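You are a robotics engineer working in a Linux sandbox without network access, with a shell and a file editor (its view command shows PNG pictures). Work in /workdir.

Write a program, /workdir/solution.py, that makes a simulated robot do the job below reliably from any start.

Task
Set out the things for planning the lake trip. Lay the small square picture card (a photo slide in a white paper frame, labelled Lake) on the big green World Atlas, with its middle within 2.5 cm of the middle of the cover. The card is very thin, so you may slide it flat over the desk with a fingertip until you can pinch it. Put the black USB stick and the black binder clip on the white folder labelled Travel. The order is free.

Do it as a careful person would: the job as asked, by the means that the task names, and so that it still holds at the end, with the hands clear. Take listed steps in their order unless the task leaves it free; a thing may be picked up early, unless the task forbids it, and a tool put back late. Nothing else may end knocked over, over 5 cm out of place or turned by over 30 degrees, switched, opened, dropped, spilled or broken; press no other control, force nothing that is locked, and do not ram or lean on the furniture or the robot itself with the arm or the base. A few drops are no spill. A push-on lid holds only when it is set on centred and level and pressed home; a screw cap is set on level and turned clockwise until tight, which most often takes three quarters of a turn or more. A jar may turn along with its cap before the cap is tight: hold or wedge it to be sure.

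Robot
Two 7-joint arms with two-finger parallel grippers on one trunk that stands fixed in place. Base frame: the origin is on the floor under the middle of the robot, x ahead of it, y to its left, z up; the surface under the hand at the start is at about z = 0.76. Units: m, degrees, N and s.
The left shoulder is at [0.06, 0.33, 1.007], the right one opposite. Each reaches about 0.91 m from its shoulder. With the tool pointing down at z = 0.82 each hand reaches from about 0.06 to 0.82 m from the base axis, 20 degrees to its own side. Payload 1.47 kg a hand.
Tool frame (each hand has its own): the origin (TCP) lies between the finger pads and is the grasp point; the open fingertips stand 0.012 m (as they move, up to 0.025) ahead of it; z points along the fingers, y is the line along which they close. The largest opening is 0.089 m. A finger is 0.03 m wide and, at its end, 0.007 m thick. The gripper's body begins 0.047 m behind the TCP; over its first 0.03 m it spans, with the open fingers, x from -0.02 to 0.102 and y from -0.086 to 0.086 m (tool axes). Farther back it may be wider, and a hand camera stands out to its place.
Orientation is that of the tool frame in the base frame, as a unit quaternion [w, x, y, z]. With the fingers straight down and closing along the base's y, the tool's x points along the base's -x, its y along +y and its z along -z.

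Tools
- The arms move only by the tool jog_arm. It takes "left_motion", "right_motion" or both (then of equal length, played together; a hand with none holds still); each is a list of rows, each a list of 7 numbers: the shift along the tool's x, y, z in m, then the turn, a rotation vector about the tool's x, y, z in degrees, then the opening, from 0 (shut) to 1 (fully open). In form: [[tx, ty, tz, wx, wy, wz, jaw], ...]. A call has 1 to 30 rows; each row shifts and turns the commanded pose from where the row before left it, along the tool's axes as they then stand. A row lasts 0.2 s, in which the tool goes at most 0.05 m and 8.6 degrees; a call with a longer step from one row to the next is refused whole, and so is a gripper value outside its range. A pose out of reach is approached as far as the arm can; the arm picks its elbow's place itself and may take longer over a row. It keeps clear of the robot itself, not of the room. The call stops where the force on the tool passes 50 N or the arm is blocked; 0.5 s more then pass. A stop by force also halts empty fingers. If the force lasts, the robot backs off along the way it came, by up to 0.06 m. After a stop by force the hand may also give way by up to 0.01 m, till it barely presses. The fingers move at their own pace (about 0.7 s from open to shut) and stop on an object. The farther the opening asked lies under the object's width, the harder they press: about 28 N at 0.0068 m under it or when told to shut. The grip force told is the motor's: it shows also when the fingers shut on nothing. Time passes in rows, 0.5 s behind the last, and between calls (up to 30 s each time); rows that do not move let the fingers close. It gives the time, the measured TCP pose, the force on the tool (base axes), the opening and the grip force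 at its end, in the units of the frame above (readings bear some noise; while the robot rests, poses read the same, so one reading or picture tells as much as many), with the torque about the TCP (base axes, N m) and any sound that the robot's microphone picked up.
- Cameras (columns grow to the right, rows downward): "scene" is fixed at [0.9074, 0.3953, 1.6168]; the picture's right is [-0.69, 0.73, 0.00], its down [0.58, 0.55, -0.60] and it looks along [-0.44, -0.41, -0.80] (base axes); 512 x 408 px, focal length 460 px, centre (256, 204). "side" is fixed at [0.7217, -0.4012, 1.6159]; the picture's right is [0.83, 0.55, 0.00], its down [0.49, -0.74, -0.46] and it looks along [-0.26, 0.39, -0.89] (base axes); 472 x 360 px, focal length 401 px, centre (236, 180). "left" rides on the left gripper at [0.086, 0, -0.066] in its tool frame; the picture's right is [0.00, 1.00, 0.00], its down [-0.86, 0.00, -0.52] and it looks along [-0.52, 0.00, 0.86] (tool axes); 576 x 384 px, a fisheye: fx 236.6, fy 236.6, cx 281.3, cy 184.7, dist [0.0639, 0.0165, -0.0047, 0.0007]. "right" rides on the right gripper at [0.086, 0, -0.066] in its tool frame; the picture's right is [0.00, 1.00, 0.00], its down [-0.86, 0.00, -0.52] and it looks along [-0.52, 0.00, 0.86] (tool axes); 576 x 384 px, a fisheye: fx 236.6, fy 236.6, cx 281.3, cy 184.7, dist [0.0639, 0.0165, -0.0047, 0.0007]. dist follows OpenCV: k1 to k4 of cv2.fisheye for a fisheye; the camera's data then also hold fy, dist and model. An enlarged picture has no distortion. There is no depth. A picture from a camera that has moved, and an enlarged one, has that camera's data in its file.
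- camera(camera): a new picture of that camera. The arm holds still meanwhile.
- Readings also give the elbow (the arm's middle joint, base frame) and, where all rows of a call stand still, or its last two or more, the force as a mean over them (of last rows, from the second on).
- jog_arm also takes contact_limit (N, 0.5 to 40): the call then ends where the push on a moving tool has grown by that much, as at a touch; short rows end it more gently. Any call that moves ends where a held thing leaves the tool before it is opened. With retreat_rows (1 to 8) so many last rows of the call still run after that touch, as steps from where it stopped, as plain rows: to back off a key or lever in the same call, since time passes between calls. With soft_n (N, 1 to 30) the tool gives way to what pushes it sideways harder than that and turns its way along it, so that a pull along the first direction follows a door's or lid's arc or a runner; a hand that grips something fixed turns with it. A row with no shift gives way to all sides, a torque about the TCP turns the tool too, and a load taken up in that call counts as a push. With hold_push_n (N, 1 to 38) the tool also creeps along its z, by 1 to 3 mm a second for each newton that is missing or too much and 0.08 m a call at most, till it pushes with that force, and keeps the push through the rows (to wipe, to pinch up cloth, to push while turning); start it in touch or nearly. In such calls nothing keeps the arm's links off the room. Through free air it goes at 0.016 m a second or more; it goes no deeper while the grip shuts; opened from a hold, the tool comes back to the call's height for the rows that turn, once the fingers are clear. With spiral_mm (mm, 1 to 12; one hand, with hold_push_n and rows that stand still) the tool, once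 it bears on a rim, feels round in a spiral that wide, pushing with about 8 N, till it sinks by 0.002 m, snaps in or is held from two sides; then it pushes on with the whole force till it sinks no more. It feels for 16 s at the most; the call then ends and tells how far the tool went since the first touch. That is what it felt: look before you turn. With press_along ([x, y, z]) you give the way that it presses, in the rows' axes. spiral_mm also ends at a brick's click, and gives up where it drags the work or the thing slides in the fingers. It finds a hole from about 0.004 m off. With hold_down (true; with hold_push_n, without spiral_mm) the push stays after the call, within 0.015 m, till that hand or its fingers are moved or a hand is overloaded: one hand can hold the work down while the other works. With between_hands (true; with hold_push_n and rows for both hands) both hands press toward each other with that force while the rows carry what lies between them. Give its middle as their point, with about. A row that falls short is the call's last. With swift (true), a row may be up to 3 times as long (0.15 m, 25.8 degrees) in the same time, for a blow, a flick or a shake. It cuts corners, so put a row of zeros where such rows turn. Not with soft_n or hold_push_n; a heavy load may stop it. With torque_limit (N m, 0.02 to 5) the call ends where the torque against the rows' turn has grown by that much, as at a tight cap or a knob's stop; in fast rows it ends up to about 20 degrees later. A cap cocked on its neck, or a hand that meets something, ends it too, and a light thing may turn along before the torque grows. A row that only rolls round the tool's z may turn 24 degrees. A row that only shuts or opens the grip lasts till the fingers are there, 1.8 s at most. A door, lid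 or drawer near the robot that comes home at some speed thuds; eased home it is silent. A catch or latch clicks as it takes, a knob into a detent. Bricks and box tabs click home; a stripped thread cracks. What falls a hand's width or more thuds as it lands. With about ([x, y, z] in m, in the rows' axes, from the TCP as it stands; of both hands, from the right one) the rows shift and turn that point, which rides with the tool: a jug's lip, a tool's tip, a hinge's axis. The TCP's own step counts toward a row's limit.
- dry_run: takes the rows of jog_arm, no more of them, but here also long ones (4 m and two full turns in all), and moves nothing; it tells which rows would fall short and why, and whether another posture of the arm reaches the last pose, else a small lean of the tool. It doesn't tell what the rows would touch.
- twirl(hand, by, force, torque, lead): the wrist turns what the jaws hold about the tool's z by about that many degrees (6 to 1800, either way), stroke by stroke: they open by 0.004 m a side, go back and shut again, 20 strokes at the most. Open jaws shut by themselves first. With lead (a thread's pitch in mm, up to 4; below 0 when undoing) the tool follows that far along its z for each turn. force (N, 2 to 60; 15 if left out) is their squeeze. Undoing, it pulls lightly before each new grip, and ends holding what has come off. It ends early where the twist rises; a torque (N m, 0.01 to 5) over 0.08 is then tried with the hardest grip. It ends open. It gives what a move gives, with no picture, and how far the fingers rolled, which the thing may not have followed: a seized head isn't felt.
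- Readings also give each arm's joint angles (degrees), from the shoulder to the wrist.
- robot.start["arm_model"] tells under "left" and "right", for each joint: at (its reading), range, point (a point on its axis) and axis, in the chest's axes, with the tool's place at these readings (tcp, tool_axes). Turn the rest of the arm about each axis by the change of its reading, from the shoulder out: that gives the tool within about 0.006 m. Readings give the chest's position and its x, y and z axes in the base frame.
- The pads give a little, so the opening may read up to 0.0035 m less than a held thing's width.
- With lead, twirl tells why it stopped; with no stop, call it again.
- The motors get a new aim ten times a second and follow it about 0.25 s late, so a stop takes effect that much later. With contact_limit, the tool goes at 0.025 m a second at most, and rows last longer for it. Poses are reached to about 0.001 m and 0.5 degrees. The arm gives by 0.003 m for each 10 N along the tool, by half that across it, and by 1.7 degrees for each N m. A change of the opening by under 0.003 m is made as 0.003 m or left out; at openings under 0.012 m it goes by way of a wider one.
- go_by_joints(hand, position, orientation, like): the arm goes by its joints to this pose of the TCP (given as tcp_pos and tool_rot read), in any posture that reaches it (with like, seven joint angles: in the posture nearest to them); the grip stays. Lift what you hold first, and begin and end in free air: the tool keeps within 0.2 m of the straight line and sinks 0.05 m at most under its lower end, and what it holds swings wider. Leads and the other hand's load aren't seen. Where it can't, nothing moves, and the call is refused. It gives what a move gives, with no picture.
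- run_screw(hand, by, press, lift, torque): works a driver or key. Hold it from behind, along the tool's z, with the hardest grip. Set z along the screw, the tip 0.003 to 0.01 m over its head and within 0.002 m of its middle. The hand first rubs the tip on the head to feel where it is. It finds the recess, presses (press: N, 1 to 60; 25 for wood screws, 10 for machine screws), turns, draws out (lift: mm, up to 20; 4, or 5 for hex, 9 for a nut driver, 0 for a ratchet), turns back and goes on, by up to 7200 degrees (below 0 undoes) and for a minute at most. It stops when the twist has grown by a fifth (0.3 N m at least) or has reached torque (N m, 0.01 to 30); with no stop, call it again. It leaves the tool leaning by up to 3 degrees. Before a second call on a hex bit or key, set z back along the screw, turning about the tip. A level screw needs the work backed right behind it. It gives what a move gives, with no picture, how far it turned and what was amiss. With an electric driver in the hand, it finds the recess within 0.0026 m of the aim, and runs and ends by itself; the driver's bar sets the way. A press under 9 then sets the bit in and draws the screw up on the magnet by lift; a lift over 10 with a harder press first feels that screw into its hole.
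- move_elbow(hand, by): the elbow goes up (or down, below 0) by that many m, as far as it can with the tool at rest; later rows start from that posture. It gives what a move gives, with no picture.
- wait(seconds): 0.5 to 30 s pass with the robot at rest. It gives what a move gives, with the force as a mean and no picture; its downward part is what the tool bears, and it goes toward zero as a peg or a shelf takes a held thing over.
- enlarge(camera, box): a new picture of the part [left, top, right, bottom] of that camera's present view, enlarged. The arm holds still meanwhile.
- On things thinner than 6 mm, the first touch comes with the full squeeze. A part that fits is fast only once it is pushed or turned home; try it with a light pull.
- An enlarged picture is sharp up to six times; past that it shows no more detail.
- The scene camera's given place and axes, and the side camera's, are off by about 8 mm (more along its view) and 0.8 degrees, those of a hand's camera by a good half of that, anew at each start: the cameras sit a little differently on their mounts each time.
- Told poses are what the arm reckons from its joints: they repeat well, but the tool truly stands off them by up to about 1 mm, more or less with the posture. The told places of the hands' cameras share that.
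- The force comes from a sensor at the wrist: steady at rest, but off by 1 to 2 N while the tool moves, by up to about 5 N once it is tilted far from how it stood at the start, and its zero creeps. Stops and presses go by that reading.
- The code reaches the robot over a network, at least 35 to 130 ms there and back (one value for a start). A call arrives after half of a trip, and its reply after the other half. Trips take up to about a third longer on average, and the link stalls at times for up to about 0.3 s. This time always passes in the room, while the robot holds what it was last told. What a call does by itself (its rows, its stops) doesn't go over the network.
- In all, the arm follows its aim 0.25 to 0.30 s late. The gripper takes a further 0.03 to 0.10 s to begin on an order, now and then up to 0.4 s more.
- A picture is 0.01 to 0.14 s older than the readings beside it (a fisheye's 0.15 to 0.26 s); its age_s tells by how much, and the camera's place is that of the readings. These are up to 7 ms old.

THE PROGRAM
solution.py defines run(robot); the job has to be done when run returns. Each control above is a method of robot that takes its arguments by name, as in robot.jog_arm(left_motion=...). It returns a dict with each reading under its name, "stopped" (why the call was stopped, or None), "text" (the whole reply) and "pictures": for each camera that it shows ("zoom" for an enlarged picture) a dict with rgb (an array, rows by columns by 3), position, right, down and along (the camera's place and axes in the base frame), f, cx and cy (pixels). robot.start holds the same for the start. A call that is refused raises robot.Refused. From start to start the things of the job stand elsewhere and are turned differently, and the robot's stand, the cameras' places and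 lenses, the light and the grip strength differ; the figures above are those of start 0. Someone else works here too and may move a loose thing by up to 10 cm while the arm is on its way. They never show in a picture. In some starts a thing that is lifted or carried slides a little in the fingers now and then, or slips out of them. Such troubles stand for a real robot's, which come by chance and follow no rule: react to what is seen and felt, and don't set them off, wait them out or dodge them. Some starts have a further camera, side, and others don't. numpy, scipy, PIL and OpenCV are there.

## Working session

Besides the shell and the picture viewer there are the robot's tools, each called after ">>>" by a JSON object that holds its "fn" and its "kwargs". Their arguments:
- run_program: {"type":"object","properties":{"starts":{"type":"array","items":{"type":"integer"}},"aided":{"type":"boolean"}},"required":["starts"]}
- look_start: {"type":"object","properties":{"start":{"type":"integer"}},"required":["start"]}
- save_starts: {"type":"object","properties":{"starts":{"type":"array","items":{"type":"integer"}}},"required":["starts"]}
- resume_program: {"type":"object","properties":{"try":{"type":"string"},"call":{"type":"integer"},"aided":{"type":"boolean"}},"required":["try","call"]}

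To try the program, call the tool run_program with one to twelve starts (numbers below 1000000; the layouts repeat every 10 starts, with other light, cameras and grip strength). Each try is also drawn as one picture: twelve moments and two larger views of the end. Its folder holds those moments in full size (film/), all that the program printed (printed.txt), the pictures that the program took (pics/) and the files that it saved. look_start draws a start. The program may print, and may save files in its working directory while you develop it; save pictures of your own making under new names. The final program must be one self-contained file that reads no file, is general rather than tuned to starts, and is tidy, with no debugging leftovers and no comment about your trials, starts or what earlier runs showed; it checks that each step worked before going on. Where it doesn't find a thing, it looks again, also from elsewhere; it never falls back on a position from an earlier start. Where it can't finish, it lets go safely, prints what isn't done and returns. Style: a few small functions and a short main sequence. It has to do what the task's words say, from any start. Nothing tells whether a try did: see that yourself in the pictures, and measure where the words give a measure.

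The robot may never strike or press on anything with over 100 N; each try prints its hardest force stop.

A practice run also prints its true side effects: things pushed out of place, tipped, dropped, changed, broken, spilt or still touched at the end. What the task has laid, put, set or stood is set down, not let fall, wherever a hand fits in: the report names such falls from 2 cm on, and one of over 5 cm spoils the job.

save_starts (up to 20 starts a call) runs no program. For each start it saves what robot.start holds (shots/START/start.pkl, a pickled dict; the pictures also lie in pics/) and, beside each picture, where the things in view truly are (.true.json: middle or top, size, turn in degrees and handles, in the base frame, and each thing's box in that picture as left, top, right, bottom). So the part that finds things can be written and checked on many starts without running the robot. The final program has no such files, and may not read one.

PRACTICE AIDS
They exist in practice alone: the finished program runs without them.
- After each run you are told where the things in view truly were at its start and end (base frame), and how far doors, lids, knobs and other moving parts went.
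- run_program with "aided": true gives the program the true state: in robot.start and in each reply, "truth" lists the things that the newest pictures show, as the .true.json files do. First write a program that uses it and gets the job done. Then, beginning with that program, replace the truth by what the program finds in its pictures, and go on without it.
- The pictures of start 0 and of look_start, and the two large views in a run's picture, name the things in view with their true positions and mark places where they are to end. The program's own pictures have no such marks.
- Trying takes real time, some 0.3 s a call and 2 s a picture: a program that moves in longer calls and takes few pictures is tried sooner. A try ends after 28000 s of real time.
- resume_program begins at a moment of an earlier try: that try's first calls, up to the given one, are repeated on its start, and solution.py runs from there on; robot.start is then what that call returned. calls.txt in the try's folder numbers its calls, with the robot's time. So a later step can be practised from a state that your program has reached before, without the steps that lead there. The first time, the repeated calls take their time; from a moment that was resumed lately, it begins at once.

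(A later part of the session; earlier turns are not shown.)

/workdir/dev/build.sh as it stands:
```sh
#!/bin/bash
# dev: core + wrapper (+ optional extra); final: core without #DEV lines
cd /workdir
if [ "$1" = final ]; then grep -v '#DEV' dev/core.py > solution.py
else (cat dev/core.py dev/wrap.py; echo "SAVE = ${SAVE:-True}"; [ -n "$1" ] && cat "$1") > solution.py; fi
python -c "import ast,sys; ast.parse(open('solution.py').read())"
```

>>> {"fn": "run_program", "kwargs": {"starts": [7,8,0], "aided": true}}

```text
start 7: the program ran to its end; ended at 232 s after 130 calls; force stops 0; side effects: none; picture: runs/019_start7/film.png
truly, at the start (base frame, m): photo slide middle [0.608, 0.008, 0.761], turned -6.0 degrees; book middle [0.47, -0.22, 0.777], turned -90.0 degrees; usb stick middle [0.709, -0.266, 0.764], turned 78.0 degrees; file folder middle [0.7, 0.202, 0.798], turned 58.0 degrees; binder clip middle [0.672, -0.193, 0.768], turned -124.0 degrees; stapled report middle [0.65, 0.22, 0.773], turned -70.0 degrees; file folder middle [0.66, 0.226, 0.781], turned 14.0 degrees; file folder middle [0.62, 0.25, 0.764], turned -30.0 degrees; stapled report middle [0.69, 0.22, 0.79], turned -30.0 degrees; lid middle [0.725, -0.07, 0.844], turned -90.0 degrees; lid middle [0.69, -0.13, 0.799], turned -90.0 degrees; balm jar middle [0.69, -0.13, 0.781], turned -90.0 degrees; monitor middle [0.85, -0.315, 0.975], turned -88.0 degrees; stapled manual middle [0.575, -0.51, 0.763], turned -82.0 degrees; vitamin bottle middle [0.725, -0.07, 0.804], turned -90.0 degrees; letter middle [0.56, -0.545, 0.787], its own corners [[0.423, -0.468, 0.79], [0.451, -0.655, 0.77], [0.697, -0.622, 0.789], [0.668, -0.435, 0.766]], 100% lying open
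truly, at the end (base frame, m): photo slide middle [0.608, 0.008, 0.761], turned -6.0 degrees; book middle [0.47, -0.22, 0.777], turned -90.0 degrees; usb stick middle [0.705, 0.244, 0.807], turned 22.0 degrees; file folder middle [0.7, 0.202, 0.798], turned 58.0 degrees; binder clip middle [0.714, 0.166, 0.811], turned -75.0 degrees; letter middle [0.56, -0.545, 0.787], its own corners [[0.423, -0.468, 0.79], [0.451, -0.655, 0.77], [0.697, -0.622, 0.789], [0.668, -0.435, 0.766]], 100% lying open; computer eject key middle [0.687, 0.58, 1.003], slid to -0.0 (shut 0.0, open 0.003); stapled manual middle [0.575, -0.51, 0.763], turned -82.0 degrees; computer backup key middle [0.687, 0.595, 0.95], slid to -0.0 (shut 0.0, open 0.003); keyboard middle [0.595, -0.625, 0.778], turned -52.0 degrees; file folder middle [0.62, 0.25, 0.764], turned -30.0 degrees; computer power key middle [0.687, 0.67, 0.95], slid to -0.0 (shut 0.0, open 0.003); disc tray middle [0.745, 0.63, 1.031], slid to 0.0 (shut 0.0, open 0.14); file folder middle [0.66, 0.226, 0.781], turned 14.0 degrees; stapled report middle [0.65, 0.22, 0.773], turned -70.0 degrees; keyboard enter key middle [0.635, -0.672, 0.786], slid to -0.0 (shut 0.0, open 0.003)
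truly, parts that move: computer eject key slides from 0 (shut) to 3 (open) mm: -0 at the start, -0 to -0 on the way, -0 at the end; computer backup key slides from 0 (shut) to 3 (open) mm: -0 at the start, -0 to -0 on the way, -0 at the end; computer power key slides from 0 (shut) to 3 (open) mm: -0 at the start, -0 to -0 on the way, -0 at the end; disc tray slides from 0 (shut) to 140 (open) mm: 0 at the start, 0 to 0 on the way, 0 at the end; keyboard enter key slides from 0 (shut) to 3 (open) mm: -0 at the start, -0 to -0 on the way, -0 at the end; telephone talk key slides from 0 (shut) to 3 (open) mm: -0 at the start, -0 to -0 on the way, -0 at the end; telephone hash key slides from 0 (shut) to 3 (open) mm: -0 at the start, -0 to -0 on the way, -0 at the end; telephone zero key slides from 0 (shut) to 3 (open) mm: -0 at the start, -0 to -0 on the way, -0 at the end
[228.3] True True

start 8: the program ran to its end; ended at 229 s after 128 calls; force stops 0; side effects: none; picture: runs/019_start8/film.png
truly, at the start (base frame, m): photo slide middle [0.402, 0.008, 0.761], turned -153.0 degrees; book middle [0.47, -0.22, 0.777], turned -90.0 degrees; usb stick middle [0.713, -0.347, 0.764], turned -78.0 degrees; file folder middle [0.7, 0.202, 0.798], turned 58.0 degrees; binder clip middle [0.67, -0.22, 0.768], turned -70.0 degrees; stapled report middle [0.65, 0.22, 0.773], turned -70.0 degrees; file folder middle [0.66, 0.226, 0.781], turned 14.0 degrees; file folder middle [0.62, 0.25, 0.764], turned -30.0 degrees; stapled report middle [0.69, 0.22, 0.79], turned -30.0 degrees; lid middle [0.725, -0.07, 0.844], turned -90.0 degrees; vitamin bottle middle [0.725, -0.07, 0.804], turned -90.0 degrees; lid middle [0.69, -0.13, 0.799], turned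 -90.0 degrees; lid middle [0.82, -0.01, 0.879], turned -90.0 degrees; balm jar middle [0.69, -0.13, 0.781], turned -90.0 degrees; ink bottle middle [0.82, -0.01, 0.821], turned -90.0 degrees; letter middle [0.56, -0.545, 0.787], its own corners [[0.423, -0.468, 0.79], [0.451, -0.655, 0.77], [0.697, -0.622, 0.789], [0.668, -0.435, 0.766]], 100% lying open
truly, at the end (base frame, m): photo slide middle [0.402, 0.008, 0.761], turned -153.0 degrees; book middle [0.47, -0.22, 0.777], turned -90.0 degrees; usb stick middle [0.706, 0.247, 0.807], turned 22.0 degrees; file folder middle [0.7, 0.202, 0.798], turned 58.0 degrees; binder clip middle [0.714, 0.168, 0.811], turned -75.0 degrees; letter middle [0.56, -0.545, 0.787], its own corners [[0.423, -0.468, 0.79], [0.451, -0.655, 0.77], [0.697, -0.622, 0.789], [0.668, -0.435, 0.766]], 100% lying open; computer eject key middle [0.687, 0.58, 1.003], slid to -0.0 (shut 0.0, open 0.003); stapled manual middle [0.575, -0.51, 0.763], turned -82.0 degrees; computer backup key middle [0.687, 0.595, 0.95], slid to -0.0 (shut 0.0, open 0.003); keyboard middle [0.595, -0.625, 0.778], turned -52.0 degrees; file folder middle [0.62, 0.25, 0.764], turned -30.0 degrees; computer power key middle [0.687, 0.67, 0.95], slid to -0.0 (shut 0.0, open 0.003); disc tray middle [0.745, 0.63, 1.031], slid to 0.0 (shut 0.0, open 0.14); file folder middle [0.66, 0.226, 0.781], turned 14.0 degrees; stapled report middle [0.65, 0.22, 0.773], turned -70.0 degrees; keyboard enter key middle [0.635, -0.672, 0.786], slid to -0.0 (shut 0.0, open 0.003)
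truly, parts that move: computer eject key slides from 0 (shut) to 3 (open) mm: -0 at the start, -0 to -0 on the way, -0 at the end; computer backup key slides from 0 (shut) to 3 (open) mm: -0 at the start, -0 to -0 on the way, -0 at the end; computer power key slides from 0 (shut) to 3 (open) mm: -0 at the start, -0 to -0 on the way, -0 at the end; keyboard enter key slides from 0 (shut) to 3 (open) mm: -0 at the start, -0 to -0 on the way, -0 at the end; disc tray slides from 0 (shut) to 140 (open) mm: 0 at the start, 0 to 0 on the way, 0 at the end; keyboard print key slides from 0 (shut) to 3 (open) mm: -0 at the start, -0 to -0 on the way, -0 at the end; telephone talk key slides from 0 (shut) to 3 (open) mm: -0 at the start, -0 to -0 on the way, -0 at the end; telephone hash key slides from 0 (shut) to 3 (open) mm: -0 at the start, -0 to -0 on the way, -0 at the end
[225.7] True True

start 0: the program ran to its end; ended at 199 s after 120 calls; force stops 0; side effects: none; picture: runs/019_start0/film.png
truly, at the start (base frame, m): photo slide middle [0.481, 0.04, 0.761], turned -89.0 degrees; book middle [0.47, -0.17, 0.777], turned -90.0 degrees; usb stick middle [0.66, -0.258, 0.764], turned -61.0 degrees; file folder middle [0.7, 0.252, 0.798], turned 58.0 degrees; binder clip middle [0.684, -0.181, 0.768], turned -128.0 degrees; stapled manual middle [0.575, -0.46, 0.763], turned -82.0 degrees; letter middle [0.56, -0.495, 0.787], its own corners [[0.423, -0.418, 0.79], [0.451, -0.605, 0.77], [0.697, -0.572, 0.789], [0.668, -0.385, 0.766]], 100% lying open; monitor middle [0.85, -0.265, 0.975], turned -88.0 degrees; lid middle [0.725, -0.02, 0.844], turned -90.0 degrees; monitor power key middle [0.811, -0.492, 0.863], slid to -0.0 (shut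 0.0, open 0.003); lid middle [0.69, -0.08, 0.799], turned -90.0 degrees; stapled report middle [0.65, 0.27, 0.773], turned -70.0 degrees; keyboard middle [0.595, -0.575, 0.778], turned -52.0 degrees; file folder middle [0.66, 0.276, 0.781], turned 14.0 degrees; file folder middle [0.62, 0.3, 0.764], turned -30.0 degrees; stapled report middle [0.69, 0.27, 0.79], turned -30.0 degrees
truly, at the end (base frame, m): photo slide middle [0.481, 0.04, 0.761], turned -89.0 degrees; book middle [0.47, -0.17, 0.777], turned -90.0 degrees; usb stick middle [0.7, 0.296, 0.807], turned 27.0 degrees; file folder middle [0.7, 0.252, 0.798], turned 58.0 degrees; binder clip middle [0.71, 0.219, 0.811], turned -70.0 degrees; letter middle [0.56, -0.495, 0.787], its own corners [[0.423, -0.418, 0.79], [0.451, -0.605, 0.77], [0.697, -0.572, 0.789], [0.668, -0.385, 0.766]], 100% lying open; stapled manual middle [0.575, -0.46, 0.763], turned -82.0 degrees; keyboard middle [0.595, -0.575, 0.778], turned -52.0 degrees; computer eject key middle [0.686, 0.63, 1.003], slid to -0.0 (shut 0.0, open 0.003); file folder middle [0.62, 0.3, 0.764], turned -30.0 degrees; computer backup key middle [0.686, 0.645, 0.95], slid to -0.0 (shut 0.0, open 0.003); file folder middle [0.66, 0.276, 0.781], turned 14.0 degrees; stapled report middle [0.65, 0.27, 0.773], turned -70.0 degrees; keyboard enter key middle [0.636, -0.622, 0.786], slid to -0.0 (shut 0.0, open 0.003); stapled report middle [0.69, 0.27, 0.79], turned -30.0 degrees; computer power key middle [0.686, 0.72, 0.95], slid to -0.0 (shut 0.0, open 0.003)
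truly, parts that move: monitor power key slides from 0 (shut) to 3 (open) mm: -0 at the start, -0 to -0 on the way, -0 at the end; keyboard enter key slides from 0 (shut) to 3 (open) mm: -0 at the start, -0 to -0 on the way, -0 at the end; keyboard print key slides from 0 (shut) to 3 (open) mm: -0 at the start, -0 to -0 on the way, -0 at the end; computer backup key slides from 0 (shut) to 3 (open) mm: -0 at the start, -0 to -0 on the way, -0 at the end; computer eject key slides from 0 (shut) to 3 (open) mm: -0 at the start, -0 to -0 on the way, -0 at the end; computer power key slides from 0 (shut) to 3 (open) mm: -0 at the start, -0 to -0 on the way, -0 at the end; disc tray slides from 0 (shut) to 140 (open) mm: 0 at the start, 0 to 0 on the way, 0 at the end; telephone talk key slides from 0 (shut) to 3 (open) mm: -0 at the start, -0 to -0 on the way, -0 at the end
[132.9] Trying again: the binder clip is no longer under the hand
[194.9] True True
```

```bash
cd /workdir; for s in 7 8 0; do echo == $s; grep -E "LOC.*(USB|clip) score=0.[5-9]|PRINT|REFUSED|grip<pick|[LR] slide|lift<slide" runs/019_start$s/log.txt | cut -c1-125 | grep -v "z=0.803\|z=0.795" | head -24; done
```

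```text
== 7
54 t=85.5 R slide<advance_to_folder p=[ 0.7045 -0.2732  0.7942] F=[-2.1 -0.4  6.6] w=0.0 q=[-1, 40, 8, 93, -8, 39, 112]
55 t=88.6 R slide<advance_to_folder p=[ 0.6582 -0.2765  0.7942] F=[2.  0.  8.5] w=0.0 q=[-2, 32, 7, 107, -8, 32, 112]
56 t=90.2 R lift<slide<advance_to_folder p=[ 0.6541 -0.2772  0.7983] F=[-0.2 -0.4 -0.1] w=0.0 q=[-2, 31, 8, 107, -7, 33, 112]
67 t=109.2 R grip<pick<advance_to_folder p=[ 0.6569 -0.2768  0.7869] F=[-0.2 -0.4  0.3] w=0.0179 q=[-1, 38, 7, 95, -6, 48, 11
83 t=138.7 L grip<pick<advance_to_folder p=[ 0.3911 -0.2242  0.822 ] F=[ 0.1  0.2 -0.1] w=0.0179 q=[44, 45, 21, 78, -17, 60, 
   LOC pic21 binder clip score=0.58 xy=[ 0.6587 -0.1849] z=0.760 yaw=326 ERR=[ 0.3 -1.1] 0
104 t=185.9 R grip<pick<advance_to_folder p=[ 0.658  -0.1848  0.7867] F=[ 0.  -0.2  0.7] w=0.0319 q=[4, 40, 12, 92, -10, 48, 
121 t=216.0 L grip<pick<advance_to_folder p=[ 0.3902 -0.2194  0.8205] F=[ 0.4 -0.2  0.5] w=0.0319 q=[34, 49, 37, 79, -31, 63,
PRINT True True
== 8
52 t=78.2 R slide<advance_to_folder p=[ 0.7075 -0.3417  0.7937] F=[-2.1 -0.1  6.5] w=0.0 q=[2, 40, -4, 93, 4, 38, -105]
53 t=81.4 R slide<advance_to_folder p=[ 0.6592 -0.3413  0.7937] F=[ 2.3 -0.4  8.2] w=0.0 q=[2, 31, -3, 107, 4, 31, -105]
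54 t=83.0 R lift<slide<advance_to_folder p=[ 0.6555 -0.3406  0.7979] F=[-0.2  0.   0.1] w=0.0 q=[2, 31, -3, 108, 3, 33, -105]
65 t=102.5 R grip<pick<advance_to_folder p=[ 0.6587 -0.34    0.7867] F=[-0.3 -0.2  0.4] w=0.018 q=[2, 37, -3, 95, 2, 48, -105
81 t=131.5 L grip<pick<advance_to_folder p=[ 0.3882 -0.2208  0.8225] F=[0.1 0.2 0.4] w=0.018 q=[38, 47, 31, 79, -25, 61, -120
   LOC pic20 binder clip score=0.64 xy=[ 0.6544 -0.2262] z=0.760 yaw=20 ERR=[-0.1 -0.5] 0
   LOC pic21 binder clip score=0.57 xy=[ 0.6547 -0.2265] z=0.760 yaw=20 ERR=[ 0.2 -0.9] 0
102 t=181.1 R grip<pick<advance_to_folder p=[ 0.6553 -0.2268  0.787 ] F=[-0.2 -0.1  0.2] w=0.032 q=[6, 38, 4, 94, -4, 48, 172
119 t=213.4 L grip<pick<advance_to_folder p=[ 0.387  -0.2216  0.8201] F=[0.6 0.2 0.5] w=0.032 q=[40, 46, 28, 80, -23, 60, -60
PRINT True True
== 0
48 t=74.0 R grip<pick<advance_to_folder p=[ 0.6561 -0.2515  0.7856] F=[-0.2 -0.6  0.8] w=0.018 q=[8, 38, 0, 95, 0, 48, -111]
64 t=102.7 L grip<pick<advance_to_folder p=[ 0.3894 -0.1721  0.822 ] F=[ 0.3 -0.1 -0.4] w=0.018 q=[33, 38, 29, 94, -22, 54, -
   LOC pic17 binder clip score=0.58 xy=[ 0.6698 -0.1716] z=0.760 yaw=323 ERR=[-1.2 -0.8] 1
PRINT Trying again: the binder clip is no longer under the hand
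   LOC pic20 binder clip score=0.62 xy=[ 0.6642 -0.2252] z=0.760 yaw=8 ERR=[-0.5 -0.2] 1
   LOC pic21 binder clip score=0.65 xy=[ 0.6659 -0.2252] z=0.760 yaw=7 ERR=[ 1.3 -0.2] 0
95 t=153.4 R grip<pick<advance_to_folder p=[ 0.6645 -0.226   0.7866] F=[-0.3 -0.4  1. ] w=0.0319 q=[2, 39, 10, 93, -8, 47, -1
111 t=182.0 L grip<pick<advance_to_folder p=[ 0.3901 -0.1718  0.8212] F=[ 0.4 -0.3 -0.4] w=0.0319 q=[28, 40, 36, 93, -28, 55,
PRINT True True
```

```bash
cd /workdir; dev/build.sh final; wc -l solution.py; grep -nE "note\(|DEV|open\(|truth|pickle" solution.py; awk 'length>120' solution.py; python -m pyflakes solution.py 2>&1 | head; md5sum solution.py
```

```text
721 solution.py
python3.13: No module named pyflakes
c903c1e587efecd38ea87d266b446f73  solution.py
```

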